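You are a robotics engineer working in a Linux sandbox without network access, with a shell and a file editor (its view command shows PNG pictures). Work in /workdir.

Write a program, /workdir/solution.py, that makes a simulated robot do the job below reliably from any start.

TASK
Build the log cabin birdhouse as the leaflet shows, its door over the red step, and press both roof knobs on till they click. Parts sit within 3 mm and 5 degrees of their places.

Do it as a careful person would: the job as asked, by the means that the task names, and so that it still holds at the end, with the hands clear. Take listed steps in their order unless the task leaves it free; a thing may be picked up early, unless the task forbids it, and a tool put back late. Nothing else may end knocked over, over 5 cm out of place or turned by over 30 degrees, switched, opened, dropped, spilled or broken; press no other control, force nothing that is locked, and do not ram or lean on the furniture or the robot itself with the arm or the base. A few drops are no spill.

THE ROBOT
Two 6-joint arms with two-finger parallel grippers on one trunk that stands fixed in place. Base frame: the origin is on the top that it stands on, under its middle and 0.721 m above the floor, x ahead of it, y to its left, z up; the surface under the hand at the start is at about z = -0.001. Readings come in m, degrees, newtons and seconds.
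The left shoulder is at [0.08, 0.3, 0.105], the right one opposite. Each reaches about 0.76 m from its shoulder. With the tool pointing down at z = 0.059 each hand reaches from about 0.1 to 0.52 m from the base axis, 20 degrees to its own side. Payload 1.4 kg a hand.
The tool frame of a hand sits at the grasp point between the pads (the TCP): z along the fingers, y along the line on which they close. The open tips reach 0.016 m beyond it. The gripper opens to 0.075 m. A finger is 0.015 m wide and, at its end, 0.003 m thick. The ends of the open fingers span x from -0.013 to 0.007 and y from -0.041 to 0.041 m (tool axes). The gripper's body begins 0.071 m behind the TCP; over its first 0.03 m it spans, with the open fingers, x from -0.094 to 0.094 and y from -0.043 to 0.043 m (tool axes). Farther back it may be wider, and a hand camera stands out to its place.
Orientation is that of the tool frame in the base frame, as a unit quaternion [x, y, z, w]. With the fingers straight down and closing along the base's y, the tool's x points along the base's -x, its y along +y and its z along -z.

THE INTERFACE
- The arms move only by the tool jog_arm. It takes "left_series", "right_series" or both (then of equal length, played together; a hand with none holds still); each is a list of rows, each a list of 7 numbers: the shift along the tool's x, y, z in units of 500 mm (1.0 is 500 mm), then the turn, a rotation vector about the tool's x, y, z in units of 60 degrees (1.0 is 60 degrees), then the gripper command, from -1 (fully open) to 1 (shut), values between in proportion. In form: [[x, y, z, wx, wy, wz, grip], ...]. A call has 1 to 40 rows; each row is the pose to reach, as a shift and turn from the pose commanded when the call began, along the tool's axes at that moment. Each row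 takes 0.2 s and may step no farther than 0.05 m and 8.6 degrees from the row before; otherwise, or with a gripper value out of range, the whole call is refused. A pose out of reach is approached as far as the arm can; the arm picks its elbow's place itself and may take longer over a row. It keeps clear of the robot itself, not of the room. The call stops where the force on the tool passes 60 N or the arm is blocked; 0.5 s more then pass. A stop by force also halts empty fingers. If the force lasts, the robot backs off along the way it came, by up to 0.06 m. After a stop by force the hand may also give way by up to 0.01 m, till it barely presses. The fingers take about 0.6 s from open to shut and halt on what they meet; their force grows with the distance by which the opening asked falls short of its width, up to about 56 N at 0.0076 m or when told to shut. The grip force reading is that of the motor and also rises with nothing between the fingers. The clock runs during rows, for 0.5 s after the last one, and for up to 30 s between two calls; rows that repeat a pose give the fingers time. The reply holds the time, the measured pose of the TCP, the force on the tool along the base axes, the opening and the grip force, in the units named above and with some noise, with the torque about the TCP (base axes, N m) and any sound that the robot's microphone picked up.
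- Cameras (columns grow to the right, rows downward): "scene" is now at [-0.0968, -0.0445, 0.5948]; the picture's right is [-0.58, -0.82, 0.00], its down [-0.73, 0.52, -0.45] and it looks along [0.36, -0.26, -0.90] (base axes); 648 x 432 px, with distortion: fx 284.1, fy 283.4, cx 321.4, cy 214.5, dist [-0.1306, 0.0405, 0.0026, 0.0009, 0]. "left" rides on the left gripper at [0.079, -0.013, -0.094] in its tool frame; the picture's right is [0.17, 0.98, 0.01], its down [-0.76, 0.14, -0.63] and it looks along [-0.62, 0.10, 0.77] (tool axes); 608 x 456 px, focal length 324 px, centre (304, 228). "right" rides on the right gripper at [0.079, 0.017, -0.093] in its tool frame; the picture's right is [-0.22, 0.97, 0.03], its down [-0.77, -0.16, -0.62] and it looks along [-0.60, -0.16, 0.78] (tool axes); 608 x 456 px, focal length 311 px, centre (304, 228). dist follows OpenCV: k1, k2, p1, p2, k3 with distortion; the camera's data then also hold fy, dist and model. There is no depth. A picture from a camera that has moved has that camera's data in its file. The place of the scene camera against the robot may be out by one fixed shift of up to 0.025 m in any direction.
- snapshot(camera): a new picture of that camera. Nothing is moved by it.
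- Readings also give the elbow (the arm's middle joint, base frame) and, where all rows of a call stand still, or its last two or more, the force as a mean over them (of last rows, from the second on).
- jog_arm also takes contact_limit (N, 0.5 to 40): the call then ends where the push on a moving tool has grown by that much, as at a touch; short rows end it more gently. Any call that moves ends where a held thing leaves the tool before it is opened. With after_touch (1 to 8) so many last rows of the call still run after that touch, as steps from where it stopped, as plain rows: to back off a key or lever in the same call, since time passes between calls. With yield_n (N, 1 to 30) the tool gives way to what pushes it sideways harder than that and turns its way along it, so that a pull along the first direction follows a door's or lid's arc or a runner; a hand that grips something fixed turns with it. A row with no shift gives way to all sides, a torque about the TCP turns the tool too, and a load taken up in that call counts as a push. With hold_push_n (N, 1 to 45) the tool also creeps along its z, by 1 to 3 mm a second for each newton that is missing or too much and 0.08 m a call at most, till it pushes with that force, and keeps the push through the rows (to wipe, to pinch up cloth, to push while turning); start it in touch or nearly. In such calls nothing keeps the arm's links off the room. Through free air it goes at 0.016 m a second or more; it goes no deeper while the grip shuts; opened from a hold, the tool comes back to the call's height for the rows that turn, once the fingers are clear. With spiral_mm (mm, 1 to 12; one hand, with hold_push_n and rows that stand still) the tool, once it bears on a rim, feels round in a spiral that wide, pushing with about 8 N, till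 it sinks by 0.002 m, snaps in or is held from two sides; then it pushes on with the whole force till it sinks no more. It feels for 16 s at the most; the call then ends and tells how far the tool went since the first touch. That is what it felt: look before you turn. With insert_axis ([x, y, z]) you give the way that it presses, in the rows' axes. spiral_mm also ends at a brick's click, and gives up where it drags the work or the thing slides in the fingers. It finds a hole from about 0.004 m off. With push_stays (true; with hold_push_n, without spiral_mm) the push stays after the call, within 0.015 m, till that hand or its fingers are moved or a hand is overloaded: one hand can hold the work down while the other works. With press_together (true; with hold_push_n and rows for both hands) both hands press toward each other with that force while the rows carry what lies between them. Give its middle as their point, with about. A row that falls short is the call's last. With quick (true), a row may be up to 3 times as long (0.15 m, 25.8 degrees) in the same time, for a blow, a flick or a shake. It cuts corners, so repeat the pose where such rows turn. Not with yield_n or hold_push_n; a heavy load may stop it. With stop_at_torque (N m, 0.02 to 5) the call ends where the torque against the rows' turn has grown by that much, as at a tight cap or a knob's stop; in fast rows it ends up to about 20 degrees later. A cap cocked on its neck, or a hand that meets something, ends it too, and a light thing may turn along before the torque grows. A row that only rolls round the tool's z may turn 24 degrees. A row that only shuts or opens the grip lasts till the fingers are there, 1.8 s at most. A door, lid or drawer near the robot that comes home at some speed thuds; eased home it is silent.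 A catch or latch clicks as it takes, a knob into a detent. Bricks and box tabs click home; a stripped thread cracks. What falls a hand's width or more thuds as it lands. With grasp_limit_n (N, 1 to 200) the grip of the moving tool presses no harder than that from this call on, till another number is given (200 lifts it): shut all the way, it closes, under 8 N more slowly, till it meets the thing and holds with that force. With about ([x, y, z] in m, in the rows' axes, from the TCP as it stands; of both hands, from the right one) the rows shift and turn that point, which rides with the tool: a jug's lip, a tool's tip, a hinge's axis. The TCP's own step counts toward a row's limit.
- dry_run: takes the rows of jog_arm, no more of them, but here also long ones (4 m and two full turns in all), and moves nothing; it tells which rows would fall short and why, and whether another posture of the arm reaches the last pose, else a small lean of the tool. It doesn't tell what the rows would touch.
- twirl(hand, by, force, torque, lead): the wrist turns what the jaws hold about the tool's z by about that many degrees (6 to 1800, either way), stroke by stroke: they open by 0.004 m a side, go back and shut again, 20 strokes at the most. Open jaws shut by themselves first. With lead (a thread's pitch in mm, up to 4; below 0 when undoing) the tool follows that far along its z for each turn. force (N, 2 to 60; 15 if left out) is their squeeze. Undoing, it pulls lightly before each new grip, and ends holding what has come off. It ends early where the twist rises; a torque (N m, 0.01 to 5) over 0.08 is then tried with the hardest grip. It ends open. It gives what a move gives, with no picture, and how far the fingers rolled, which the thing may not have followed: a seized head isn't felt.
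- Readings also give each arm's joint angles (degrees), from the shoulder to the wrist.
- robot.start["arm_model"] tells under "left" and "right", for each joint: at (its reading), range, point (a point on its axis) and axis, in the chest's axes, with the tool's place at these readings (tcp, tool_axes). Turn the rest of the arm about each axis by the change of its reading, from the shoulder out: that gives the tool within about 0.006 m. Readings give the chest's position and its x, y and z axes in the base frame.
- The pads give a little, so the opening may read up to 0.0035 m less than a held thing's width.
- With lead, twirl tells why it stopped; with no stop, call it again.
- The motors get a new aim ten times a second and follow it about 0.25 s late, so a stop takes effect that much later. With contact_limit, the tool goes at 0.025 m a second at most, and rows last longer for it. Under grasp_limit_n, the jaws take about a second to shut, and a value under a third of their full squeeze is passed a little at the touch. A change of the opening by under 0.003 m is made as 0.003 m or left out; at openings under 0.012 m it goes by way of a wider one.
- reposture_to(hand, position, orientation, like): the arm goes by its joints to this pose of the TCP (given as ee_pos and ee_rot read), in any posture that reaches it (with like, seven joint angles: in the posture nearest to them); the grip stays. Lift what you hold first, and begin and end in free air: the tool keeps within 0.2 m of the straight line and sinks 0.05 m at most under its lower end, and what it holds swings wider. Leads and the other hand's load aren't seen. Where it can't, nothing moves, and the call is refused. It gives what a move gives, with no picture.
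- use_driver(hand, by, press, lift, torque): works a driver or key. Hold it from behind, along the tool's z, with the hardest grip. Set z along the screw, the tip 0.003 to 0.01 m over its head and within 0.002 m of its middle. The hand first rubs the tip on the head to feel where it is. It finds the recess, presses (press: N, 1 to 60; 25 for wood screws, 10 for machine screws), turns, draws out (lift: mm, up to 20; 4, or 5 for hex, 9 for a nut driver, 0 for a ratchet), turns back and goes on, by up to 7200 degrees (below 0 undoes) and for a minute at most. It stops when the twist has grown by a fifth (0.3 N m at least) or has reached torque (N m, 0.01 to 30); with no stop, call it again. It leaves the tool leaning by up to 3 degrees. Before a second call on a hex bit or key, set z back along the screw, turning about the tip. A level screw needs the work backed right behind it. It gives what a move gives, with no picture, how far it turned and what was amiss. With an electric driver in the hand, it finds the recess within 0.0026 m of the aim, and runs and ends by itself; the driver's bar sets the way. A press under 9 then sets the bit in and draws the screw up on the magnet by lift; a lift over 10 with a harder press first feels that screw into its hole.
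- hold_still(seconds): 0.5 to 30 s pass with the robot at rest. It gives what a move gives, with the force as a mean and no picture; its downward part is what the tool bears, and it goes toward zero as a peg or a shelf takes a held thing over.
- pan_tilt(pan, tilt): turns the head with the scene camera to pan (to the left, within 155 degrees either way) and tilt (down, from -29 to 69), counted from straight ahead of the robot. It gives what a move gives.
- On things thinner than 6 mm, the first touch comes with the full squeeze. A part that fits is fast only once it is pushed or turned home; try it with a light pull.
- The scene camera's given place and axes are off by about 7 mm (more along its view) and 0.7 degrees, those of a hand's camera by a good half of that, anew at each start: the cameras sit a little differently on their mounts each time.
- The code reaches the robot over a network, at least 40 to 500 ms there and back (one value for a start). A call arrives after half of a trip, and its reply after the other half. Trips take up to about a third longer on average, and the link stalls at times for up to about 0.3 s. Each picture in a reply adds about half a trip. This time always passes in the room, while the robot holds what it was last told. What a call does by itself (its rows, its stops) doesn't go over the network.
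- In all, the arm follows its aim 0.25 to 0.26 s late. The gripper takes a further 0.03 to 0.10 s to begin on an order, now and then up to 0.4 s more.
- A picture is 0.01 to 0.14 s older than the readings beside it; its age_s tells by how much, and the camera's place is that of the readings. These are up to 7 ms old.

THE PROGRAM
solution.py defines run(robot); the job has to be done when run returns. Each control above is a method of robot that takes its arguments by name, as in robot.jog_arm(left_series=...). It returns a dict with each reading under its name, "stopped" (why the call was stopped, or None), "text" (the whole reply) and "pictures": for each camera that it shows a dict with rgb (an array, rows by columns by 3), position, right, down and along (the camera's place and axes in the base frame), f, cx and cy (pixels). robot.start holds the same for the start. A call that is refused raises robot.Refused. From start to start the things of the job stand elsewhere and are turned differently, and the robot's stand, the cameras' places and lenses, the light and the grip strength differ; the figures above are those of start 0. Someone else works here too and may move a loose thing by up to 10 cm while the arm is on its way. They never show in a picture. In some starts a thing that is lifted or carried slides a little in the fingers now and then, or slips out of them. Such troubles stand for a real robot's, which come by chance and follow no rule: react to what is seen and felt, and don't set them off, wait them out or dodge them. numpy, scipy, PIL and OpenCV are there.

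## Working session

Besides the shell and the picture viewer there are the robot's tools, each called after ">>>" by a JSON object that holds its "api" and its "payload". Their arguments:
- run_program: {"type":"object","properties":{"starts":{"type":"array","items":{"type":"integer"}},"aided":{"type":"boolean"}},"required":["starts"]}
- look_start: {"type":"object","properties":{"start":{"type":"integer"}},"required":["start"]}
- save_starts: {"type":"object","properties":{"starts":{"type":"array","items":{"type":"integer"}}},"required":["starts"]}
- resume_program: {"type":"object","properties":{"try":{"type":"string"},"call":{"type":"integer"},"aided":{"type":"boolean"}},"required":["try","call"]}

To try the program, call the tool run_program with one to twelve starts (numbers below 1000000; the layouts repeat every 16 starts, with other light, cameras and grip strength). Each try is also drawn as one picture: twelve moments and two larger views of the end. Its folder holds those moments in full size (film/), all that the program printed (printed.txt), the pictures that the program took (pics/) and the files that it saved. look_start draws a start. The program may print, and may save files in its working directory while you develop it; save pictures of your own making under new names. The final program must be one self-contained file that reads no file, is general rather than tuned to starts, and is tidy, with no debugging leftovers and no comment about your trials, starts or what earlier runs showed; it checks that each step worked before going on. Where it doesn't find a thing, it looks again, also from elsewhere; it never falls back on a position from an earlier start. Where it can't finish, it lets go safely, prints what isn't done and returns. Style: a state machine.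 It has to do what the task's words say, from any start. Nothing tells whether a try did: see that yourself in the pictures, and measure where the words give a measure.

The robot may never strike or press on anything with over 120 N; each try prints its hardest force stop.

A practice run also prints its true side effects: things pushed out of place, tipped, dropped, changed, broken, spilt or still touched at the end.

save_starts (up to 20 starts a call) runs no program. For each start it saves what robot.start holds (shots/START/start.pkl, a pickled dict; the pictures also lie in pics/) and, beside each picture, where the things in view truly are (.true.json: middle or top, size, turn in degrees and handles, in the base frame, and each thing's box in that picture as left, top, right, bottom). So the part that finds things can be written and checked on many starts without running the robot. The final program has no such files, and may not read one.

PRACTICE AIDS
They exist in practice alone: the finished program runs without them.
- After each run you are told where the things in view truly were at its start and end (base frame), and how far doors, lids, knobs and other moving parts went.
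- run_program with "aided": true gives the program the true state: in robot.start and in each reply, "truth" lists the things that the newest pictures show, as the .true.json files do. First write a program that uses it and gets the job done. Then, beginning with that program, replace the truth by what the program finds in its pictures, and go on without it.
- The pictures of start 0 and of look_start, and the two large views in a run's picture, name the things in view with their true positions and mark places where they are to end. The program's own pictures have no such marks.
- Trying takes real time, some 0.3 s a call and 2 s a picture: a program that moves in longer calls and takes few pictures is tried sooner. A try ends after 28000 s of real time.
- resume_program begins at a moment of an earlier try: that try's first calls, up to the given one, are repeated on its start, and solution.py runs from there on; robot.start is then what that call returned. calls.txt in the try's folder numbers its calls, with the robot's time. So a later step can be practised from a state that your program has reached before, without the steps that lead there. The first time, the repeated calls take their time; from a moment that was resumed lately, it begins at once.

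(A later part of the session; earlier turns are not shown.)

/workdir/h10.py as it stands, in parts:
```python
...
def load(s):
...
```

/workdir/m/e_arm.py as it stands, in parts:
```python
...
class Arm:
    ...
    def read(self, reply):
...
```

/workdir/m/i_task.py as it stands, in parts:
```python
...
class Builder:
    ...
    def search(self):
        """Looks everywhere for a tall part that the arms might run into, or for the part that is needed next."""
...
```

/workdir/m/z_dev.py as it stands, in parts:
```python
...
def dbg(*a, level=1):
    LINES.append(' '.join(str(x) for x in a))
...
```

```bash
cd /workdir && cat m/g_bench.py m/h_plans.py m/z_dev.py; cat build.py hck.py
```

```text
# -------------------------------------------------------------------------------- the bench

BALL = np.vstack([placed(circle(1, 8), axis, 0) for axis in (X, Y, Z)])
UNSEEN_HEIGHT = 0.104


def joined(bodies):
    """One shape of several bodies, in the frame of the first."""
    whole, back = Shape(), inverse(bodies[0].pose())
    for body in bodies:
        whole.include(body.kind.shape, back @ body.pose())
    return whole


class Bench:
    """The robot and all that is known about the things on the table."""

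    def __init__(self, robot):
        self.robot, self.belief = robot, Belief()
        self.base = Body(self.belief, WORLD, shift(z=0.005), spread([0, 0, 4], [0.15, 0.15, 0]))
        self.right, self.left = self.arms = [Arm(robot, side, self.base) for side in ("right", "left")]
        head = Body(self.belief, self.base, np.eye(4), spread(11, 0))
        self.eye = Body(self.belief, head, np.eye(4), spread(6, 0.6))
        self.things, self.hints = [], []

    # What is known

    @property
    def house(self):
        return next(iter(self.loose(FLOOR)), None)

    @property
    def mounted(self):
        """The parts of the house, from the bottom up."""
        return sorted((thing for thing in self.things if isinstance(thing.parent, Thing)), key=lambda part: part.nominal[2, 3])

    def loose(self, *kinds):
        return [thing for thing in self.things if thing.parent is WORLD and thing.kind in kinds]

    def missing(self, kinds):
        return [kind for kind in kinds if sum(thing.kind is kind for thing in self.things) < kind.count]

    def forget(self, thing):
        """Strikes a thing off, and notes where to start looking for it."""
        dbg('   forget', name_of(thing))  #dev
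        self.things.remove(thing)
        self.hints.append((1.0, thing.kind, thing.pose()))

    def jostle(self, share=1.0):
        """Allows for a touch: the house may have slid on the table, and each part on those below it."""
        self.house.loosen(share * spread([0.4, 0.4, 0], [0, 0, 0.25]))
        parts, play = self.mounted, share * spread([0.22, 0.22, 0], [0, 0, 0.12])
        for first in range(len(parts)):
            self.belief.loosen_together({part: adjoint(inverse(part.local())) * play for part in parts[first:]})

    def relief(self, without=None):
        clouds = [thing.cloud(0.003) for thing in self.things
                  if thing is not without and not isinstance(thing.parent, Arm)]
        clouds += [placed(circle(radius, 150), Z, 0.065) + shoulder
                   for shoulder in SHOULDER.values() for radius in np.arange(0.055, 0, -0.003)]
        return Relief(clouds, UNSEEN_HEIGHT if self.missing(TALL) else 0)

    # Taking pictures

    def mask_robot(self, view, looking=None):
        back = inverse(view.camera.pose()) @ self.base.pose()
        view.picture.cover(transform(back, (POLE[:, None] + 0.025 * BALL).reshape(-1, 3)))
        for arm in self.arms:
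            frames = link_frames(arm.side, arm.q)
            joints = [SHOULDER[arm.side] * [1, 1, 0.3], *(link[:3, 3] for link in frames[:4]),
                      transform(frames[4], np.array([-0.03, 0, -0.04]))]
            for a, b in list(zip(joints, joints[1:]))[:1 if arm is looking else None]:
                view.picture.cover(transform(back, (np.linspace(a, b, 5)[:, None] + 0.045 * BALL).reshape(-1, 3)))
        return view

    def look(self, arm):
        """A picture of an arm's camera."""
        return self.mask_robot(arm.look(self.things), arm)

    def overview(self, *pan_tilt):
        """A picture of the scene camera, after turning the head if angles are given."""
        if pan_tilt:
            self.robot.pan_tilt(pan=pan_tilt[0], tilt=pan_tilt[1])
            self.eye.loosen(spread(1, 0.3))
        data = self.robot.snapshot(camera="scene")["pictures"]["scene"]
        self.eye.nominal = camera_pose(data)
        return self.mask_robot(View(data, self.eye, self.things))

    # Reading pictures

    def measure_house(self, view):
        whole = [self.house] + self.mounted
        if len(whole) == 1:
            return view.measure(self.house)
        fit = view.measure(self.house, joined(whole), view.screens(whole), spread(1.5, 1))
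        if fit:
            view.measure(self.house, floor=spread(0.3, 0.25))
        return fit

    def confirm(self, view, part):
        """Measures a loose part from near by; forgets it if it isn't there or is of another kind."""
        fit = view.find(part)
        if not fit:
            part.loosen(spread([9, 9, 1], [1, 1, 5]))
            fit = view.find(part)
        if fit and self.likelier(view, fit, part.kind, view.screens([part]))[0] is fit:
            view.accept(part, fit)
            return True
        self.forget(part)
        return False

    @staticmethod
    def likelier(view, fit, kind, screens=()):
        """A fit and its kind, or those of the other kind of log if that suits the picture better."""
        fits = [(fit, kind)] + [(locate(view.picture, other.shape, fit.pose, np.diag(spread([9, 2, 2.5], 1) ** 2), screens), other)
                                for other in LOGS if kind in LOGS and other is not kind]
        if len(fits) > 1: dbg('     rivals', [(k.name, round(f.score * 100), round(f.match * 100)) for f, k in fits])  #dev
        return max(fits, key=lambda pair: pair[0].score + pair[0].match)

    def register(self, view, skip=None):
        """Measures the known things in a view, and forgets those that it clearly shows to be gone."""
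        kinds = PARTS if view.hand else (FLOOR, ROOF, GABLE, KNOB)
        near = [thing for thing in self.loose(*kinds) if thing is not skip and view.distance(thing) < (0.5 if view.hand else 1)]
        shares = {thing: view.share(thing) for thing in near}
        shown = sorted((thing for thing in near if shares[thing] > 0.3), key=lambda thing: kinds.index(thing.kind))
        if len(shown) > 1 and np.sqrt(np.trace(self.belief.predict(shown[0], view.camera)[1][:3, :3])) > 0.012:
            whole = shown + self.mounted * (self.house in shown)
            view.measure(shown[0], joined(whole), view.screens(whole), spread(3, 1))
        for thing in shown:
            fit = self.measure_house(view) if thing is self.house else view.measure(thing)
            if fit and thing.kind is GABLE:
                self.mark_door(view, thing, fit)
            elif not fit and shares[thing] > 0.75 and view.distance(thing) < 0.36 and thing is not self.house:
                self.forget(thing)

    def mark_door(self, view, gable, fit):
        """Notes how clearly a door's rim shows on a gable, if one of its faces is in sight."""
        eye = inverse(fit.pose)[:3, 3] - [0, 0, 0.03]
        rim = Outline(view.picture, DOOR, fit.pose, [(GABLE.shape, fit.pose)] + view.screens([gable]))
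        if len(rim) > 20 and (abs(eye[1]) - 0.01) / norm(eye) ** 2 > 1:
            offsets, strengths = view.picture.edges_across(rim.pixels, rim.normals, 3)
            gable.door_marks.append((strengths ** 2 / (strengths ** 2 + 0.04 ** 2) * np.exp(-offsets ** 2 / 3)).max(1).mean())
            dbg('   door mark', name_of(gable), round(gable.door_marks[-1], 2))  #dev

    def sightings(self, view, kind, least=0.35):
        """Fits of a kind to what is not yet known in a view."""
        picture, back, blind = view.picture, inverse(view.camera.pose()), view.picture.blind
        for hull in view.hand.hulls if view.hand else ():
            picture.cover(transform(inverse(view.camera.local()), hull.points))
        for thing in self.things:
            for hull in thing.kind.shape.hulls if thing.cloud(0.01)[:, 2].max() > kind.height - 0.005 else ():
                picture.cover(transform(back @ thing.pose(), hull.points))
        poses = propose(view, kind, 0.004, view.camera.position(), 0.4 if view.hand else 0.9, kind.count + 2)
        fits = [locate(picture, kind.shape, back @ pose, np.diag(spread([5, 4, 3], [1, 1, 2.5]) ** 2)) for pose in poses]
        picture.blind = blind
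        dbg('     sightings', kind.name, [(round(f.merit * 100), *((view.camera.pose() @ f.pose)[:2, 3] * 1000).astype(int).tolist()) for f in fits if f.merit > .3])  #dev
        return [(fit, kind) for fit in fits if fit.merit > least
                and (kind is not KNOB or Template(picture, kind, fit.pose).contrasts(np.zeros((1, 3)))[0] > 0.7)]

    def find_leaflet(self, view):
        """Maps the leaflet's stand, so that the arms keep clear of it."""
        fit = max((fit for fit, _ in self.sightings(view, LEAFLET, 0.1)), key=lambda fit: fit.score, default=None)
        if fit and fit.score > 0.65:
            self.add(view, fit, LEAFLET)

    def add(self, view, fit, kind):
        thing = Thing(self.belief, kind, *self.lying(kind, view.camera.pose() @ fit.pose))
        self.things.append(thing)
        view.accept(thing, fit)
        dbg('   FOUND', name_of(thing), round(fit.merit, 2), 'z %.1f' % (thing.position()[2] * 1000 - kind.rest * 1000))  #dev

    def discover(self, view, sure=0.5):
        """Adds the missing things that a view clearly shows, and notes hints of those that it may show."""
        for rivals in [[FLOOR], [ROOF], [GABLE], LOGS, [KNOB]] if view.hand else [[FLOOR], [ROOF], [GABLE], [KNOB]]:
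            found = [sighting for kind in rivals if self.missing(rivals) for sighting in self.sightings(view, kind)]
            claimed = []
            for fit, kind in sorted(found, key=lambda pair: -pair[0].merit - 0.06 * len(self.missing([pair[1]]))):
                pose = view.camera.pose() @ fit.pose
                if self.taken(kind, pose, claimed):
                    continue
                claimed.append(transform(pose, kind.shape.cloud(0.003)))
                if fit.merit < sure + (kind in LOGS) * max(0, norm(fit.pose[:3, 3]) - 0.3):
                    self.hints.append((fit.merit, kind, pose))
                    continue
                if len(self.missing(rivals)) > 1:
                    fit, kind = self.likelier(view, fit, kind)
                if self.missing([kind]):
                    self.add(view, fit, kind)

    @staticmethod
    def lying(kind, pose):
        """A first pose and its errors for a thing that lies on the table or on a tray."""
        ground, level, tilt = {FLOOR: (0, 0.1, 0.05), LEAFLET: (0, 4, 2), ROOF: (0.005, 4, 2),
                               KNOB: (0.003, 3, 0.5)}.get(kind, (0.006, 2, 0.7))
        return shift(*pose[:2, 3], ground + kind.rest) @ turn(Z, heading(pose)), spread([40, 40, level], [tilt, tilt, 8])

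    def taken(self, kind, pose, claimed=()):
        """Whether a thing at that pose would lie within something else or behind the leaflet."""
        points = transform(pose, kind.shape.cloud(0.005))
        relief = Relief([np.zeros((1, 3)), *claimed, *(thing.cloud(0.003) for thing in self.things if thing.parent is WORLD)], 0)
        return (np.mean(relief.heights[relief.cells(points)] > np.maximum(points[:, 2], 0.008)) > 0.15
                or any((inverse(leaflet.pose()) @ pose)[0, 3] < -0.03 for leaflet in self.loose(LEAFLET)))

    def next_hint(self, kinds):
        """The likeliest place where a missing thing of those kinds may be; None if none is left."""
        self.hints.sort(key=lambda hint: hint[0])
        for hint in self.hints[::-1]:
            _, kind, pose = hint
            if kind in self.missing(kinds) and not self.taken(kind, pose):
                self.hints = [other for other in self.hints if norm((other[2] - pose)[:3, 3]) > 0.03]
                return pose[:3, 3]
        return None


# --------------------------------------------------------------------------------- planning

FINGER_END = FINGER.hulls[0].points
FINGERTIP = np.array([0.004, 0, 0.0158])
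CLEARANCE = 0.013
PITCHES = (0, 3.5, -3.5, 7, -7, 14, -14, 21, -21, 28, -28)


def grasp_pose(kind, offset, pitch, tilt=0):
    """The tool in the frame of a part: offset along it toward the camera, pitched, and tilted about it."""
    tool = turn(X, 180) @ turn(Y, pitch)
    middle = transform(tool, np.array([-0.002, 0, 0.009]))
    level = kind.tips + 0.00022 * abs(tilt) - transform(tool, FINGER_END)[:, 2].min()
    return turn(X, tilt) @ shift(offset - middle[0], 0, level) @ tool


def grasps(kind, arm, tilts=(0,)):
    """Grasps with their costs; upright ones that let the camera see the near seat are best."""
    options = []
    for (rank, offset), pitch, tilt in itertools.product(enumerate(kind.offsets), PITCHES, tilts):
        grasp = grasp_pose(kind, offset, pitch, tilt)
        corner = transform(inverse(grasp @ arm.camera.local()), kind.seats[-1] * [1, 1, 0] + [0.012, 0, 0.008])
        unseen = kind is not KNOB and corner[1] / corner[2] < -arm.half_view
        options.append(((abs(pitch) + abs(tilt)) / 10 + rank / 3 + unseen, grasp))
    return options


def pressing_pose(arm, knob):
    """The shut fingers on a knob, leant so that the wrist has room to give way under the push."""
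    x, y, _ = arm.outward(knob.position())
    top = shift(*knob.position()) @ shift(z=KNOB.height) @ turn(Z, np.degrees(np.arctan2(y, x))) @ TOOL_DOWN
    choices = []
    for pitch in range(6, 33, 2):
        pose = top @ turn(Y, -pitch) @ shift(*-FINGERTIP)
        q, above = arm.angles_for(pose), arm.angles_for(shift(z=0.008) @ pose, 2)
        if q is not None and above is not None:
            choices.append((max(arm.bearing(q, FINGERTIP, 45)[3], 85) + pitch / 20, pitch, pose))
    if not choices:
        raise Setback("a knob is out of reach")
    return min(choices)[2]


def yaws(kind):
    """The turns of a part that make no difference."""
    return range(0, 360, kind.period or 15)


def tool_over(arm, kind, place, grasp, height):
    """The tool that holds a part so high over its place; a roof may tilt about the pegs for it."""
    tool = shift(z=height) @ place @ grasp
    if kind is not ROOF:
        return tool
    pivot = transform(place, kind.seats.mean(0)) - [0, 0, np.clip(kind.travel - height, 0, 0.022) / 2]
    leant = arm.leaning(tool, pivot, 4 + 300 * max(height, 0), place[:3, 0])
    return tool if leant is None else leant


def awkwardness(arm, low, high, relief, opening, margin=2.5):
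    """The cost of coming down from one tool pose to another; None if the arm can't."""
    angles = [arm.angles_for(pose, margin) for pose in (low, high)]
    if any(q is None for q in angles) or not all(arm.fits(pose, relief, opening) for pose in (low, high)):
        return None
    if not arm.links_fit(angles[0], relief):
        return None
    _, _, elbow, _, _, roll = angles[0]
    return abs(roll) / 200 + max(0, 45 - elbow) / 20 + max(0, elbow - 125) / 15


def ways_down(arm, kind, place, grasp, relief, margin=2.5):
    """Costs and turns with which an arm can set a part down at a place."""
    ways = []
    for yaw in yaws(kind):
        low, high = (tool_over(arm, kind, place @ turn(Z, yaw), grasp, z) for z in (0, kind.travel + 0.008))
        cost = awkwardness(arm, low, high, relief, kind.width + 0.01, 1 if kind is ROOF else margin)
        if cost is not None:
            ways.append((cost + lean(inverse(place @ turn(Z, yaw) @ grasp) @ high) / 5, yaw))
    return ways


class Plan:
    """Which arm takes which part with what grasp, and the spot that it goes to, if not to the house."""

    def __init__(self, cost, arm, part, yaw, grasp, spot=None):
        self.cost, self.arm, self.part, self.yaw, self.grasp, self.spot = cost, arm, part, yaw, grasp, spot

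    def pick_pose(self):
        return self.part.pose() @ turn(Z, self.yaw) @ self.grasp


def ways_up(arm, part, pose, options, relief):
    """Plans to pick a part that lies at a pose, with one of these costs and grasps."""
    plans = []
    for (cost, grasp), yaw in itertools.product(options, yaws(part.kind)):
        low = pose @ turn(Z, yaw) @ grasp
        extra = awkwardness(arm, low, shift(z=0.03) @ low, relief, part.kind.width + CLEARANCE)
        if extra is not None:
            extra += sum(2 * np.exp(-norm(to_twist(inverse(failed) @ low) / spread(20, 30)) ** 2) + 0.5
                         for side, failed in part.failures if side == arm.side)
            plans.append(Plan(cost + extra, arm, part, yaw, grasp))
    return plans


def fitting_grasps(arm, kind, place, relief):
    """The costs and grasps with which an arm can set a part down at a place."""
    ways = [(cost, grasp, ways_down(arm, kind, place, grasp, relief)) for cost, grasp in grasps(kind, arm)]
    return [(cost + min(down)[0], grasp) for cost, grasp, down in ways if down]


def cheapest(plans):
    return min(plans, key=lambda plan: plan.cost, default=None)


def best_plan(bench, parts, target, spots):
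    """The easiest way to get one of the parts to the target, if need be by way of a free spot."""
    kind, right, relief = parts[0].kind, bench.right, bench.relief()
    options = fitting_grasps(right, kind, target, relief)
    reliefs = {part: bench.relief(part) for part in parts}
    plans = [plan for part in parts for plan in ways_up(right, part, part.pose(), options, reliefs[part])]
    if plans and cheapest(plans).cost < 4:
        return cheapest(plans)
    tilts = (0, 14, -14) if kind in LOGS else (0,)
    picks = [plan for arm in bench.arms for part in parts
             for plan in ways_up(arm, part, part.pose(), grasps(kind, arm, tilts), reliefs[part])]
    picks.sort(key=lambda plan: plan.cost)
    for place in free_places(kind, spots, relief):
        onward = cheapest(ways_up(right, Thing(Belief(), kind, place, np.zeros(6)), place, options, relief))
        for pick in picks if onward else ():
            down = ways_down(pick.arm, kind, place, pick.grasp, relief)
            if down:
                cost = (pick.cost + min(down)[0] + onward.cost) / 2 + 3
                plans.append(Plan(cost, pick.arm, pick.part, pick.yaw, pick.grasp, place))
                break
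    return cheapest(plans)


def free_places(kind, spots, relief):
    """The poses of a part on those of the spots that have room for it."""
    places = [spot @ shift(z=kind.rest) for spot in spots]
    return [place for place in places if relief.gap(transform(place, kind.shape.cloud(0.005)), 0.004) > -0.004]


# dev
import pickle, time, io, os, zlib
U = np.r_[[1000] * 3, [57.2958] * 3]
np.set_printoptions(precision=1, suppress=True, linewidth=200)
TRACE, LINES, T0, CALLS, PICS, CK = [], [], time.time(), [0], [], {}
CAP = 3600
LIMIT, RESUME, TRUTH, TRUTHS, TFLOOR = 99, None, [], [], []
def dev_truth(b, acc=None):
    if not TRUTH: return
    for _, _, tr in TRUTHS[-6:]:
        for t in (tr['things'] if isinstance(tr, dict) else tr):
            if 'floor' in t['name']: TFLOOR[:] = [shift(t['centre'][0], t['centre'][1], t['foot_top_z'][0]) @ turn(Z, t['yaw']) @ shift(y=0.016)]
    out = {} if acc is None else acc
    for t in (TRUTH[0]['things'] if isinstance(TRUTH[0], dict) else TRUTH[0]) if TFLOOR else ():
        p = transform(inverse(TFLOOR[0]), np.array(t['centre']))
        for s in b.slots:
            n = s.nominal[:3, 3] + [0, 0, 0.048 if s.kind is GABLE else s.kind.height / 2 - s.kind.rest]
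            if s.part and s.kind.name in t['name'] and 'tray' not in t['name'] and ('knob' in t['name']) == (s.kind is KNOB) and np.abs(p - n).max() < 0.009:
                out[s.name] = ((p - n) * 1000).round(1).tolist() + ['WRONG'] * (s.kind is GABLE and ('door' in t['name']) != s.door)
    dbg('   TRUTH', {k: out[k] for k in [s.name for s in b.slots if s.name in out][-3:]})
    return out
def dbg(*a, level=1):
    LINES.append(' '.join(str(x) for x in a))
def name_of(b):
    if not hasattr(b, 'kind'): return 'body'
    return b.kind.name + '@%d,%d' % tuple(b.position()[:2] * 1000)
def trace_fit(view, body, shape, pose, cov, fit, screens):
    ch = to_twist(inverse(pose) @ fit.pose) * U
    dbg('     fit', getattr(view, 'no', '?'), name_of(body), 'n=%d sc=%.2f m=%.2f' % (fit.count, fit.score, fit.match), ch, 'sd', np.sqrt(np.diag(cov)) * U)
    o0 = Outline(view.picture, shape, pose, screens)
    TRACE.append(dict(no=getattr(view, 'no', None), name=name_of(body), prior=o0.pixels.astype(np.float16), pose=fit.pose, cam=view.camera.pose(), score=fit.score,
                      px=view.picture.project(transform(fit.pose, fit.outline.points)).astype(np.float32), w=fit.weights.astype(np.float16) if fit.count else np.zeros(len(fit.outline))))
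_vi = View.__init__
def _view_init(self, data, *a, **k):
    _vi(self, data, *a, **k); self.no = len(PICS)
    PICS.append(dict({k: v for k, v in data.items() if k != 'rgb'}, png=cv2.imencode('.jpg', data['rgb'][:, :, ::-1], [cv2.IMWRITE_JPEG_QUALITY, 97, cv2.IMWRITE_JPEG_SAMPLING_FACTOR, cv2.IMWRITE_JPEG_SAMPLING_FACTOR_444])[1], cam=self.camera.pose()))
View.__init__ = _view_init
class Counted:
    def __init__(self, robot): self.__dict__['r'] = robot
    def __getattr__(self, n):
        f = getattr(self.r, n)
        if n in ('start', 'Refused'): return f
        def g(**k):
            CALLS[0] += 1; r = f(**k)
            if n == 'snapshot' and 'truth' in r: TRUTH[:] = [r['truth']]; TRUTHS.append((CALLS[0], len(PICS), r['truth']))
            for l in r.get('text', '').splitlines():
                if n != 'snapshot' and not l.startswith(('t:', 'left_', 'right_', 'chest', 'head pan', 'right joints', 'left joints', 'every row')): dbg('   SAID', l[:300], [k for k in r if 'sound' in k or 'hear' in k])
            return r
        return g
def _named(robot):
    d = {k: v for k, v in globals().items() if isinstance(v, (type, Kind, World))}; d['robot'] = robot
    return {k: v for k, v in d.items() if not isinstance(v, type) or v.__module__ == Kind.__module__}
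def dev_save(b, state):
    ids = {id(v): k for k, v in _named(b.robot).items()}; f = io.BytesIO(); p = pickle.Pickler(f)
    p.persistent_id = lambda o: ids.get(id(o)); keep = [(a.hands, a.reply) for a in b.bench.arms]
    for a in b.bench.arms: a.hands, a.reply = {}, {'t': a.reply['t'], 'text': a.reply['text']}
    p.dump((b.__dict__, state.__name__))
    for a, k in zip(b.bench.arms, keep): a.hands, a.reply = k
    return zlib.compress(f.getvalue(), 1)
def dev_load(b, blob):
    u = pickle.Unpickler(io.BytesIO(zlib.decompress(blob))); u.persistent_load = _named(b.robot).get
    d, name = u.load(); b.__dict__.update(d); return getattr(b, name)
def dev_resume(b, state):
    if RESUME is None: return state
    CALLS[0] = RESUME[0]; return dev_load(b, RESUME[1])
def dev_hook(b, state):
    if state and state.__name__ in ('choose', 'seat', 'recover', 'press'): CK[CALLS[0]] = dev_save(b, state)
    return None if len(b.bench.mounted) >= LIMIT or time.time() - T0 > CAP else state
def run(robot):
    b = Builder.__new__(Builder)
    try:
        robot = Counted(robot)
        if RESUME is None: b.__init__(robot)
        else: b.robot = robot
        b.run()
    except Exception:
        import traceback; traceback.print_exc(); dbg(traceback.format_exc())
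    try:
        if 'truth' in robot.start and b.bench.house:
            acc = {}; b.bench.overview(-35, 60)
            for _, _, tr in TRUTHS[-4:]: TRUTH[:] = [tr]; dev_truth(b, acc)
            w = max(acc, key=lambda k: norm(np.array(acc[k][:3]))); dbg('FINAL', acc)
            print('final', len(acc), 'worst', w, acc[w], 'WRONG' * ('WRONG' in str(acc)))
    except Exception as e: print('eval', repr(e))
    for a in b.bench.arms: dbg(a.side, 'model', a.belief[a.model][:9].round(2).tolist(), 'cam', a.belief[a.camera] * U, 'lag', a.lag.round(2).tolist())
    print('placed', sum(s.part is not None for s in b.slots), 'pictures', len(PICS), 'real %.0f cpu %.0f' % (time.time() - T0, time.process_time()), 'sim', max(a.reply['t'] for a in b.bench.arms))
    open('dbg.txt', 'w').write('\n'.join(LINES)); pickle.dump((PICS, TRACE), open('trace.pkl', 'wb')); pickle.dump(CK, open('ck.pkl', 'wb')); pickle.dump(TRUTHS, open('truth.pkl', 'wb'))
import glob,sys,re,pickle,base64
final='final' in sys.argv
src=''
for f in sorted(glob.glob('/workdir/m/[a-y]_*.py')): src+=open(f).read()
if final: src=''.join(l for l in src.splitlines(True) if not l.rstrip().endswith('#dev'))
else:
    src+=open('/workdir/m/z_dev.py').read()
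    for a in sys.argv[1:]:
        if '=' in a: src+=a+'\n'
        if '@' in a:   # runs/NNN_startK@call
            d,c=a.split('@');ck=pickle.load(open(f'/workdir/runs/{d}/ck.pkl','rb'));c=max(k for k in ck if k<=int(c));print('resume at call',c)
            pickle.dump((c,ck[c]),open('/workdir/resume.pkl','wb'))
            src+="import base64\nRESUME=(%d,base64.b64decode(%r))\n"%(c,base64.b64encode(ck[c]))
open('/workdir/solution.py','w').write(src);compile(src,'solution.py','exec');print(len(src.splitlines()),'lines',len(src)//1000,'kB')
# load a checkpoint offline: B=ck(run,call)
__name__='x';exec(open('dv.py').read());exec(open('m/z_dev.py').read())
class Stub:
    Refused=KeyError
    def dry_run(s,**k): return {'text':''}
def ck(run,call):
    C=pickle.load(open(f'runs/{run}/ck.pkl','rb'));c=max(k for k in C if k<=call);B=Builder.__new__(Builder);B.robot=Stub();st=dev_load(B,C[c]);print('at',c,st.__name__);return B
```

```bash
cd /workdir && rm -rf m_ctx5 && cp -r m m_ctx5 && ls runs | tr '\n' ' ' && echo && grep -l "left the tool\|has left the fingers" runs/*/printed.txt; grep -h "left the tool\|has left the fingers" runs/*/printed.txt | cut -c1-250; cat tg.py; df -h /workdir | tail -1; du -sh runs
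```

```text
002_start1 003_start0 004_start0 006_start0 006_start2 007_start2 007_start5 008_start0 009_start0 010_start16 010_start17 010_start18 010_start19 010_start20 010_start21 010_start22 010_start24 010_start25 010_start27 010_start29 010_start30 011_start0 012_start0 012_start16 013_start0 014_start0 015_start33 015_start35 015_start37 015_start40 015_start44 015_start45 016_start49 016_start50 016_start52 016_start54 016_start55 016_start56 016_start57 016_start58 016_start59 016_start61 016_start62 016_start63 
runs/016_start58/printed.txt
carry: stopped in row 6 (right hand): the held thing left the tool; the commanded pose is now the measured one
# tg.py runs: slides (first in-hand fit), surprises, forgets, setbacks
import sys,re,numpy as np
def arr(l): return [np.array(x.split(),float) for x in re.findall(r'\[([-\d\. e+]+)\]',l)]
for run in sys.argv[1:]:
    L=open(f'runs/{run}/dbg.txt').read().splitlines()[:2500];out=[]
    for i,l in enumerate(L):
        s=l.strip()
        if s.startswith('== '): st=s.split('t=')[0][3:]
        if s.startswith('== carry') and L[i+1].strip().startswith('fit'):
            a=arr(L[i+1])[0]
            if np.abs(a).max()>2.5: out.append(f"{i+1} SLIDE {st} {a.round(0).astype(int)}")
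        if s.startswith(('forget','!!','SAID','SHORT')): out.append(f'{i+1} {st}: {s[:110]}')
        if s.startswith('surprise') and np.abs(arr(s)[0]).max()>3: out.append(f'{i+1} {st}: {s[:110]}')
    print(run,len(out));print(*['  '+re.sub(' +',' ',o) for o in out[:9]],sep='\n')
/dev/vda        252G  3.8G   78G   5% /
2.3G	runs
```

```bash
cd /workdir && sed -n 760,800p runs/016_start58/dbg.txt | cut -c1-260; cat runs/016_start58/printed.txt | cut -c1-200 | head -30; ls runs/016_start58 runs/016_start58/film | tr '\n' ' '
```

```text
== release door gable t=574 call 463
   plumb [ 0.3 -0.4  0.7  0.  -1.6  0.7]
     settle [-0.2 -0.7 -0.6 -0.   0.  -0.2] [-0.1  0.1 -0.5  0.3 -0.1 -0.3]
     settle [ 0.2  0.2 -0.4  0.2 -0.1 -0.2] [-0.2 -0.5 -0.5  0.3 -0.3 -0.2]
     fit 80 floor@241,-234 n=885 sc=0.75 m=0.65 [ 1.3  1.9 -1.   0.1 -0.4  0.1] sd [1.4 1.4 0.8 0.3 0.3 0.5]
     fit 80 floor@241,-234 n=92 sc=0.79 m=0.59 [0.  1.3 0.1 0.1 0.  0.1] sd [1.  1.  0.7 0.2 0.2 0.4]
     fit 80 short log@185,-221 n=122 sc=0.84 m=0.71 [-0.1 -0.1 -0.8 -0.1  0.1  0. ] sd [1.1 1.  0.6 0.7 0.2 0.5]
     fit 80 short log@298,-247 n=130 sc=0.79 m=0.62 [ 0.2 -0.2 -0.5 -0.1  0.1 -0. ] sd [0.5 0.4 0.6 0.7 0.2 0.3]
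     fit 80 gable@232,-278 n=149 sc=0.80 m=0.70 [-0.6 -0.1 -0.1 -0.3 -0.2 -0.3] sd [1.6 1.5 2.  3.  1.5 1. ]
   PLACED [-0.1 -0.7 -0.4 -0.1 -0.2 -0. ] vs nominal [-0.5 -0.1 -0.2 -0.3 -0.2 -0.3]
     fit 80 gable@231,-277 n=150 sc=0.81 m=0.70 [-0.2 -0.5 -0.1 -0.3 -0.2  0.2] sd [0.7 0.7 0.5 1.  0.3 0.5]
   WALL [[-0.3, 1.0], [-0.2, -0.1], [-0.6, 0.0]]
   TRUTH {'short log 5': [-0.2, 0.3, 0.5], 'short log 6': [-1.2, 0.2, 0.5], 'door gable': [-0.5, 0.1, 0.5]}
== choose plain gable t=582 call 470
   plan right gable@206,17 0.6 180 [13.4  0.  56.1] 4 False
== approach plain gable t=582 call 470
     fit 81 gable@206,17 n=174 sc=0.76 m=0.59 [-0.2  0.2  0.2  0.4 -0.1  0.2] sd [1.  1.  0.8 0.3 0.3 0.3]
     fit 81 knob@62,20 n=76 sc=0.77 m=0.64 [ 0.5 -0.  -0.3  0.1  0.4  0.7] sd [0.3 0.6 0.9 0.5 0.5 5.4]
== grasp plain gable t=588 call 474
     settle [-0.4  0.3  0. ] [ 0.3  0.6  0.4 -0.2  0.2  0.5]
     settle [ 0.2 -0.1  0. ] [-0.1  0.7  0.3 -0.1 -0.3 -0.3]
   at pick [ 0.  -0.2 -0.   0.2 -0.   0.2]
   width 0.0191
== carry plain gable t=597 call 481
   SAID stopped in row 6 (right hand): the held thing left the tool; the commanded pose is now the measured one []
!! SETBACK stopped in row 6 (right hand): the held thing left the tool; the commanded pose is now the measured one
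== recover plain gable t=599 call 483
   forget gable@233,-35
== choose plain gable t=602 call 485
== search plain gable t=602 call 485
   hint [233.4 -35.5  91.5]
     fit 82 knob@226,144 n=70 sc=0.75 m=0.67 [ 1.7  0.8  1.5  0.3 -0.1  0.3] sd [1.5 1.2 1.3 0.5 0.5 4.8]
     sightings gable []
   hint [363.6 186.2   3. ]
     fit 83 floor@241,-234 n=1541 sc=0.79 m=0.70 [28.3  8.4  1.1  0.3 -1.1  1.5] sd [27.3 19.4 29.3  2.7  3.2  2.9]
     fit 83 floor@241,-234 n=1463 sc=0.79 m=0.64 [ 0.4  0.7  0.3  0.1  0.3 -0.5] sd [3.  3.1 3.  0.6 0.8 0.8]
     fit 83 floor@241,-235 n=251 sc=0.81 m=0.59 [-0.6  0.7  0.2 -0.2  0.2 -0.4] sd [1.4 1.6 1.5 0.5 0.6 0.6]
     fit 83 knob@228,144 n=76 sc=0.76 m=0.56 [ 0.9 -1.1  0.5  0.  -0.  -0. ] sd [2.6 1.4 2.4 0.6 0.5 4.7]
     sightings gable []
     fit 84 knob@64,20 n=76 sc=0.82 m=0.72 [ 1.   6.1 -1.7 -0.   0.2 -0.2] sd [1.2 2.  1.7 0.6 0.6 4.8]
     fit 84 knob@237,140 n=76 sc=0.70 m=0.46 [-0.5  1.9  2.1  0.1 -0.2  1. ] sd [0.6 1.2 2.3 0.5 0.6 4.4]
carry: stopped in row 6 (right hand): the held thing left the tool; the commanded pose is now the measured one
search: a gable can't be found
search: a gable can't be found
search: a gable can't be found
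search: a gable can't be found
search: a gable can't be found
search: a gable can't be found
search: a gable can't be found
search: a gable can't be found
search: a gable can't be found
search: a gable can't be found
Not done: plain gable, roof, knob 1, knob 2, pressing the knobs home
final 13 worst short log 2 [-0.4, 1.4, 0.5] 
placed 13 pictures 369 real 2429 cpu 524 sim 1902.1
runs/016_start58: calls.txt ck.pkl dbg.txt film film.png pics printed.txt solution.py trace.pkl truth.pkl  runs/016_start58/film: 00_0s.png 01_91s.png 02_183s.png 03_438s.png 04_645s.png 05_898s.png 06_1094s.png 07_1364s.png 08_1494s.png 09_1658s.png 10_1784s.png 11_1904s.png 
```

```bash
cd /workdir && cat > tsl.py <<'E'
import sys,re,glob,numpy as np
def arr(l): return [np.array(x.split(),float) for x in re.findall(r'\[([-\d\. e+]+)\]',l)]
for d in sorted(sum([glob.glob(f'runs/{a}*') for a in sys.argv[1:]],[])):
    try: L=open(d+'/dbg.txt').read().splitlines()
    except: continue
    n=0;out=[]
    for i,l in enumerate(L):
        s=l.strip()
        if s.startswith('width'): n+=1
        if s.startswith('== carry') and L[i-1].strip().startswith('width'):
            j=next((j for j in range(i+1,min(i+5,len(L))) if L[j].strip().startswith('fit')),None)
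            if j and 'left the' not in L[i+1]:
                a=arr(L[j])[0]
                if np.abs(a).max()>2.5: out.append(f"#{n}{a.round(0).astype(int)}")
        if 'left the' in s and s.startswith('!!'): out.append(f'#{n} DROP')
        if s.startswith('forget') and any(x.startswith('== approach') for x in L[max(0,i-5):i]): out.append(f'(F{n+1})')
    print(d[5:],n,re.sub(' +',' ',' '.join(out)))
E
python tsl.py 009 010 011 012 013 014 015 016
```

```text
009_start0 4 
011_start0 18 (F8) #16[-2 0 -1 0 -4 0]
013_start0 1 
015_start33 16 #6[-3 -1 -6 0 -2 1] #15[-3 0 0 1 0 0]
015_start35 19 (F15)
015_start37 19 
015_start40 16 
015_start44 18 (F1)
015_start45 13 #2[-4 0 2 1 1 0] (F3) #8[-3 0 1 -1 0 0] #9[-3 0 0 1 0 0] (F13) (F13) (F13) (F13) (F13) (F13) (F13) (F13) (F13) (F13) (F13) (F13) (F13) (F13) (F13) (F13) (F13) (F13) (F13) (F13) (F13) (F13) (F13) (F13) (F13) (F13) (F13) (F13) (F13) (F13) (F13) (F13) (F13) (F13) (F13) (F14)
016_start49 15 (F8)
016_start50 18 #7[-2 0 3 -1 0 0] (F13) #14[ 1 0 -6 0 -3 0] #15[ 2 0 -4 0 -2 0]
016_start52 19 #4[4 0 3 0 3 1]
016_start54 19 (F12)
016_start55 18 
016_start56 18 #17[0 0 3 0 1 0]
016_start57 17 
016_start58 14 #6[ 0 0 3 -1 0 0] #14 DROP
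016_start59 18 #6[-2 0 3 -1 0 0]
016_start61 18 #4[-3 0 2 -1 0 0] (F7) #7[-3 0 1 -2 0 0] #8[-3 0 1 -3 0 0] #11[-5 0 1 -1 0 0] #12[-4 0 -2 1 0 -1] #16[-1 0 -2 0 -4 0]
016_start62 18 
016_start63 19 (F7) (F8)
```

```bash
cd /workdir && grep -n "isn't seated" runs/016_start49/dbg.txt | head -1; n=$(grep -n "isn't seated" runs/016_start49/dbg.txt | head -1 | cut -d: -f1); sed -n "$((n-48)),$((n+3))p" runs/016_start49/dbg.txt | grep -v settle | cut -c1-170; python - <<'E'
import json,glob
t=json.load(open(sorted(glob.glob('/workdir/shots/5/pics/*scene.true.json'))[0]))
for x in (t['things'] if isinstance(t,dict) else t):
    if 'log' not in x['name'] or 'tray' in x['name']: print({k:v for k,v in x.items() if k not in('box',)})
E
```

```text
917:!! SETBACK the roof isn't seated
== approach roof t=825 call 525
     fit 99 roof@-214,-595 n=464 sc=0.84 m=0.67 [-0.9 -0.6 -0.  -0.1  0.4 -0. ] sd [1.1 1.  1.2 0.3 0.3 0.3]
== grasp roof t=831 call 529
   at pick [ 0.8 -0.   1.4 -0.1  0.2  0.8]
   width 0.0176
== carry roof t=841 call 536
     fit 100 roof@175,-478 n=295 sc=0.81 m=0.60 [-0.8  0.1  0.2  0.1 -0.6  0.1] sd [1.9 0.4 2.  1.5 1.8 0.5]
     fit 100 floor@164,-496 n=507 sc=0.78 m=0.62 [-0.3 -1.3 -0.2 -0.5 -0.3  0.1] sd [1.4 1.4 0.8 0.3 0.3 0.4]
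     fit 100 floor@164,-496 n=116 sc=0.76 m=0.55 [-0.  -0.4 -0.4  0.   0.   0.1] sd [1.  1.  0.7 0.2 0.2 0.3]
     fit 100 gable@198,-467 n=21 sc=0.68 m=0.61 [-0.  -1.4 -0.4  0.  -0.   0.1] sd [0.8 0.6 0.7 0.3 0.3 0.4]
     fit 100 gable@129,-524 n=0 sc=0.00 m=0.00 [0. 0. 0. 0. 0. 0.] sd [0.6 0.4 0.7 0.3 0.3 0.3]
== seat roof t=848 call 539
   before look [ 0.3  2.9 38.4  0.3  3.4 38.4]
     fit 101 roof@163,-493 n=295 sc=0.80 m=0.55 [-0. -0. -0.  0. -0.  0.] sd [1.5 0.1 1.5 0.1 1.5 0.1]
     fit 101 floor@164,-496 n=403 sc=0.76 m=0.63 [-0.3  0.5 -0.3 -0.4 -0.2 -0.1] sd [0.7 0.7 0.6 0.2 0.2 0.2]
     fit 101 floor@164,-496 n=24 sc=0.77 m=0.60 [ 0.1  0.6 -0.  -0.   0.   0. ] sd [0.6 0.6 0.6 0.2 0.2 0.2]
     fit 101 gable@199,-466 n=50 sc=0.77 m=0.62 [ 0.   1.4  0.3  0.  -0.   0.2] sd [0.8 0.4 0.6 0.3 0.3 0.4]
     fit 101 gable@129,-524 n=0 sc=0.00 m=0.00 [0. 0. 0. 0. 0. 0.] sd [0.6 0.4 0.7 0.3 0.3 0.3]
   after look [ 1.6  2.9 38.2  1.6  3.4 38.2]
   hover [-0.   2.4 37.1 -0.   2.7 37.1] [ 0.   1.2 -4.3]
   pressed 24 [ 0.6  0.2 24.4  0.6 -0.3 23.6] [-0.9  0.2 -1. ]
   pressed 15 [-0.1 -0.5 14.1 -0.1 -0.5 13.8] [ 1.1 -0.8 -1.2]
   pressed 6 [ 0.  -1.1  6.5  0.  -0.3  6.6] [ 1.2 -1.8 -0.5]
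   pressed -3 [-0.   0.4 -0.6 -0.  -0.2 -1.1] [ 1.7 -2.7  3.5]
     fit 102 roof@163,-496 n=278 sc=0.80 m=0.55 [-0.  -0.  -0.1  0.   0.   0. ] sd [0.5 0.1 0.6 0.5 0.7 0.2]
     fit 102 floor@164,-496 n=360 sc=0.78 m=0.60 [-0.4  0.1 -0.9 -0.4  0.2 -0.4] sd [2.2 2.2 1.6 0.5 0.5 0.6]
     fit 102 floor@164,-496 n=49 sc=0.79 m=0.67 [ 0.2  0.  -0.3  0.1 -0.1  0. ] sd [1.2 1.2 1.2 0.4 0.4 0.5]
     fit 102 gable@198,-466 n=44 sc=0.79 m=0.60 [-0.1 -3.7 -0.9  0.1 -0.2 -0.1] sd [1.1 1.  0.9 0.5 0.4 0.6]
     fit 102 gable@131,-523 n=0 sc=0.00 m=0.00 [0. 0. 0. 0. 0. 0.] sd [0.8 0.5 1.  0.4 0.3 0.4]
   SEEN [-4.   0.8  0.3 -4.   0.3  0.2]
== release roof t=867 call 552
   plumb [ 2.6 -0.1  0.7  2.4  0.1  0.7]
     fit 103 floor@164,-496 n=834 sc=0.70 m=0.48 [ 0.1 -0.5 -1.   1.1  0.   0.1] sd [1.4 1.4 0.8 0.3 0.3 0.5]
     fit 103 floor@164,-496 n=141 sc=0.77 m=0.63 [ 0.4 -0.6 -0.3  0.  -0.  -0.1] sd [1.  1.  0.7 0.2 0.2 0.4]
     fit 103 gable@200,-465 n=37 sc=0.79 m=0.65 [-0.5 -2.  -0.3  0.  -0.1  0.1] sd [1.1 1.  0.6 0.3 0.3 0.6]
     fit 103 gable@133,-522 n=0 sc=0.00 m=0.00 [0. 0. 0. 0. 0. 0.] sd [0.9 0.5 0.7 0.3 0.3 0.4]
     fit 103 roof@165,-496 n=327 sc=0.81 m=0.61 [-0.1 -0.  -1.3  0.1 -0.6  0.2] sd [1.6 1.6 2.1 3.  1.5 1. ]
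   PLACED [ 3.4  0.4 -1.5  3.4  0.6 -0.6] vs nominal [-0.1 -0.  -1.1  0.1 -0.6  0.2]
!! SETBACK the roof isn't seated
== recover roof t=877 call 560
== choose roof t=880 call 561
!! SETBACK no roof can be reached
{'name': 'birdhouse floor', 'centre': [0.357, -0.211, 0.009], 'size': [0.19, 0.192, 0.026], 'yaw': 89.0, 'tilt': 0, 'foot_top_z': [-0.004, 0.022]}
{'name': 'door gable', 'centre': [0.292, 0.062, 0.05], 'size': [0.17, 0.02, 0.096], 'yaw': -97.0, 'tilt': 0, 'foot_top_z': [0.002, 0.098]}
{'name': 'plain gable', 'centre': [0.223, 0.049, 0.05], 'size': [0.17, 0.02, 0.096], 'yaw': -99.0, 'tilt': 0, 'foot_top_z': [0.002, 0.098]}
{'name': 'birdhouse roof', 'centre': [0.256, -0.611, 0.039], 'size': [0.196, 0.148, 0.079], 'yaw': 99.0, 'tilt': 2, 'foot_top_z': [-0.004, 0.081]}
```

```bash
cd /workdir && for r in runs/015_* runs/016_*; do awk '/== carry roof/{f=1} /== choose knob/{f=0} f' $r/dbg.txt | grep -E "fit .* gable.* n=[1-9]|SEEN|PLACED" | head -9 | sed -E 's/ +fit [0-9]+ gable@[-0-9,]+ n=([0-9]+) sc=([0-9.]+) m=[0-9.]+ \[ *([-0-9.]+) +([-0-9.]+) .*/g\1:\4/; s/ +SEEN \[ *([-0-9.]+) +[-0-9.]+ +([-0-9.]+).*/S(\1,\2)/; s/ +PLACED \[ *([-0-9.]+) .*nominal \[ *([-0-9.]+) +([-0-9.]+) +([-0-9.]+) +([-0-9.]+) +([-0-9.]+).*/P(\1|\2 \3 \4 \5 \6)/' | tr '\n' ' '; echo " $(basename $r)"; done; cat ts.py; python - <<'E'
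import json,glob
seen={}
for f in glob.glob('/workdir/shots/*/pics/*.true.json'):
    t=json.load(open(f))
    for x in (t['things'] if isinstance(t,dict) else t):
        import re
        seen.setdefault(re.sub(r' \d+$','',x['name']),[]).append(x)
for k,v in seen.items(): print(k,len(v),v[0].get('size'),sorted({x.get('tilt') for x in v},key=str))
E
```

```text
 015_start33
g41:0.2 g59:0.2 g31:0.2 S(0.2,0.) g35:0.3 P(0.1|0.5 -0.1 -0.6 0. 0.1)  015_start35
g27:-0. g41:-0.1 g32:-0.2 S(0.4,0.4) g34:-0. P(0.1|0.1 -0. -0.5 0.1 0.2)  015_start37
g18:-0.4 g38:-0. g28:-0.1 S(-0.1,-0.4) g21:-0.1 P(-0.1|-0.2 -0. -0.7 0.1 0.1)  015_start40
g54:0.2 g66:0.6 g30:-0.2 S(0.1,-0.6) g33:-0.3 P(0.5|0.9 0.8 -0.9 0. 0.4)  015_start44
 015_start45
g21:-1.4 g50:1.4 g44:-3.7 S(-4.,0.3) g37:-2. P(3.4|-0.1 -0. -1.1 0.1 -0.6)  016_start49
g68:0.1 g73:-0.1 g41:0.4 S(-0.7,-0.7) g35:0. P(0.3|0.4 -0.6 -0.7 0.1 0.1)  016_start50
g39:1.3 g21:1. S(-1.4,-0.7) g24:1.3 P(-0.8|0.8 -0.5 -1.3 -0.2 0.4)  016_start52
g50:-0.8 g52:0. g32:-0.1 S(0.2,0.3) g29:0.2 P(0.9|0.1 0.2 -0.6 0.2 0.3)  016_start54
g16:0.1 g22:-0. g40:0.2 g20:0. S(-1.5,-0.9) g24:0.2 P(-1.1|-0.9 -0.5 -1.2 0.2 0.4)  016_start55
g82:-0.5 g86:-0.1 g49:-0.5 S(0.7,0.4) g41:0.1 P(-0.3|-0. 0.2 -0.8 0. 0.4)  016_start56
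g60:0.2 g92:0.2 g42:0.1 S(-0.5,-0.2) g40:-0.3 P(-0.2|-0.2 -0.3 -0.5 -0.2 -0.2)  016_start57
 016_start58
g36:-0.4 g46:-0.3 g23:0.1 S(-0.6,0.3) g18:0.1 P(0.7|0.4 -0.4 -0.3 0.3 0.2)  016_start59
g20:0.2 g69:0.6 g35:-0. S(-1.6,-1.) g33:0. P(0.7|0.7 0.1 -1.4 -0. -0.3)  016_start61
g53:-0.2 g56:0.2 g35:0.2 S(-1.1,-0.) g36:0.1 P(-0.2|0.5 -0.1 -0.9 0.1 0.4)  016_start62
g30:-0.3 g27:0.5 g12:-0.1 S(1.4,-0.7) g23:0.5 P(-0.6|-0.8 -0.5 -1.3 0. 0.2)  016_start63
# ts.py run [all] : one line per seating attempt
import sys,re,numpy as np
def arr(l): return [np.array(x.split(),float) for x in re.findall(r'\[([-\d\. e+]+)\]',l)]
def f(a): return ' '.join('%4.1f'%x for x in a)
for run in [a for a in sys.argv[1:] if '_' in a]:
    L=open(f'runs/{run}/dbg.txt').read().splitlines();name='';n=0;rows=[]
    for i,l in enumerate(L):
        s=l.strip()
        if s.startswith('== '): name=' '.join(s.split('t=')[0].split()[2:])
        if s.startswith('after look'): n=0
        if s.startswith('settle'): n+=1
        if s.startswith('hover'): h=arr(s);ln=i+1
        if s.startswith('pressed'): p=arr(s)
        if s.startswith('SEEN'):
            q=arr(s)[0].reshape(-1,3);ok=any(x.startswith('== release') for x in L[i+1:i+2])
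            rows.append((ok,f"{ln:4d} {name[:12]:12s} n{n} hov {f(h[0].reshape(-1,3)[:,:2].ravel())} | prs {f(p[0].reshape(-1,3)[:,:2].mean(0))} z {f(p[0].reshape(-1,3)[:,2])} F{p[1][2]-h[1][2]:4.0f} | seen {f(q[:,:2].mean(0))} z {f(q[:,2])} {'' if ok else 'NO'}"))
    print(run,len(rows),'attempts',sum(not r[0] for r in rows),'failed')
    for ok,r in rows:
        if not ok or 'all' in sys.argv: print(r)
birdhouse floor 108 [0.19, 0.192, 0.026] [0]
long log 642 [0.17, 0.02, 0.02] [0]
short log 648 [0.144, 0.02, 0.02] [0]
door gable 108 [0.17, 0.02, 0.096] [0]
plain gable 108 [0.17, 0.02, 0.096] [0]
birdhouse roof 108 [0.196, 0.148, 0.079] [0, 2, 3]
roof knob 6 [0.018, 0.018, 0.02] [0]
```

```bash
cd /workdir && cat > tap.py <<'E'
import sys,re,glob,numpy as np
R={}
for d in sorted(sum([glob.glob(f'runs/{a}*') for a in sys.argv[1:]],[])):
    L=open(d+'/dbg.txt').read().splitlines()[:1500]
    for i,l in enumerate(L):
        if l.startswith('== approach'):
            j=i+1;blk=[]
            while j<len(L) and not L[j].startswith('=='): blk.append(L[j].strip());j+=1
            f=[b for b in blk if b.startswith('fit')]
            if not f: continue
            m=re.match(r'fit \d+ (.*)@.* sc=(\S+) m=(\S+)',f[0]);k=m[1];sc,ma=float(m[2]),float(m[3])
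            ok=sc>.6 and ma>.33
            if ok: R.setdefault(k,[]).append((sc,ma))
            if (sc<.72 or ma<.47) and '45' not in d:
                m2=re.match(r'fit \d+ (.*)@.* sc=(\S+) m=(\S+) (\[.*?\])',f[1]) if not ok else None
                print(d[5:],i,k,sc,ma,re.sub(' +',' ',re.search(r'\[.*?\]',f[0])[0]),(m2[2],m2[3]) if m2 else '',[b[:40] for b in blk if b.startswith(('forget','FOUND'))][:3])
for k,v in R.items(): print(k,len(v),np.percentile(v,[0,5,50,95],axis=0).round(2).T.tolist())
E
python tap.py 011 015 016
```

```text
011_start0 403 short log 0.39 0.11 [-0.2 -0.1 1.1 0. 0.4 -0.4] ('0.82', '0.63') ['forget short log@377,38', 'FOUND short log@358,7 0.67 z 5.5']
015_start35 848 knob 0.63 0.54 [ 0.5 -0.1 -0.1 0.3 -0.1 -2. ]  []
015_start35 908 knob 0.65 0.57 [-0.3 -0. -0. 0.3 -0. 0.4]  []
015_start37 752 gable 0.84 0.45 [ 0.4 1.1 0.4 0.3 -0.2 0. ]  []
015_start37 934 knob 0.71 0.62 [ 0.3 -0.2 0.1 0.3 -0.1 -0. ]  []
015_start40 665 gable 0.82 0.43 [ 0.3 0.4 -0.1 0.3 -0.2 0.2]  []
015_start44 113 long log 0.53 0.16 [-1. -4.1 2.2 -0.2 0.2 0.2] ('0.84', '0.74') ['forget long log@410,-374']
016_start49 437 short log 0.4 0.11 [-0.3 0.3 -0.4 0.3 -0.2 0.2] ('0.49', '0.16') ['forget short log@374,-246']
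016_start50 818 short log 0.3 0.09 [-1.3 1.8 1.2 0.1 -0.1 0.2] ('0.44', '0.14') ['forget short log@405,2', 'FOUND short log@375,47 0.55 z 7.0']
016_start50 1066 knob 0.69 0.61 [-0.3 0.4 0.9 0.3 0.1 0. ]  []
016_start50 1135 knob 0.66 0.6 [ 0.4 -0.2 0.8 0.3 0. 0.3]  []
016_start52 267 short log 0.56 0.19 [ 2. -1.6 -0.1 -0.3 0.1 0.1] ('0.68', '0.39') []
016_start52 436 short log 0.67 0.32 [ 0. 0.1 0.2 0.2 -0. -0.1] ('0.82', '0.76') []
016_start54 640 short log 0.53 0.14 [ 0.1 1.6 1. 0.1 0.8 -0.8] ('0.61', '0.15') ['forget short log@354,-46', 'FOUND short log@339,14 0.75 z 6.5']
016_start55 826 gable 0.82 0.46 [ 0.3 0.4 0.7 0.4 -0.3 0.3]  []
016_start56 86 long log 0.38 0.13 [-0.3 2.8 1.4 0.1 -0.2 0.1] ('0.83', '0.75') []
016_start56 830 gable 0.83 0.43 [ 0.6 -0.2 0.6 0. -0.4 -0.2]  []
016_start57 927 knob 0.7 0.61 [ 2.7 0.3 1.5 0.3 -0.2 1. ]  []
016_start59 852 gable 0.78 0.37 [-0.7 0.5 -0.6 -0.2 -0.3 0.3]  []
016_start59 903 gable 0.81 0.39 [ 0.3 -1.1 -0.3 -0.6 -0.5 -0.2]  []
016_start61 1071 knob 0.69 0.54 [-4.6 2.5 -1.4 0.4 0.2 0.6]  []
016_start62 828 gable 0.82 0.43 [-0.8 0.7 -0.5 0.1 -0.3 0.1]  []
016_start62 883 gable 0.79 0.45 [-0.5 0.6 -0.5 -0.2 0. 0.3]  []
016_start62 983 knob 0.63 0.55 [-0.5 -0.6 0.2 0.2 0.1 1.6]  []
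016_start62 1049 knob 0.68 0.58 [ 1.9 -0.8 0.2 0.2 0.2 1.7]  []
016_start63 713 short log 0.67 0.31 [-2. 0.3 0.9 -0.4 0.4 0.4] ('0.82', '0.73') []
long log 117 [[0.72, 0.8, 0.83, 0.84], [0.43, 0.64, 0.74, 0.8]]
short log 127 [[0.72, 0.78, 0.82, 0.84], [0.5, 0.56, 0.69, 0.79]]
gable 35 [[0.75, 0.76, 0.81, 0.84], [0.37, 0.42, 0.61, 0.75]]
roof 17 [[0.79, 0.79, 0.82, 0.84], [0.61, 0.61, 0.7, 0.8]]
knob 30 [[0.63, 0.64, 0.74, 0.82], [0.49, 0.54, 0.62, 0.7]]
```

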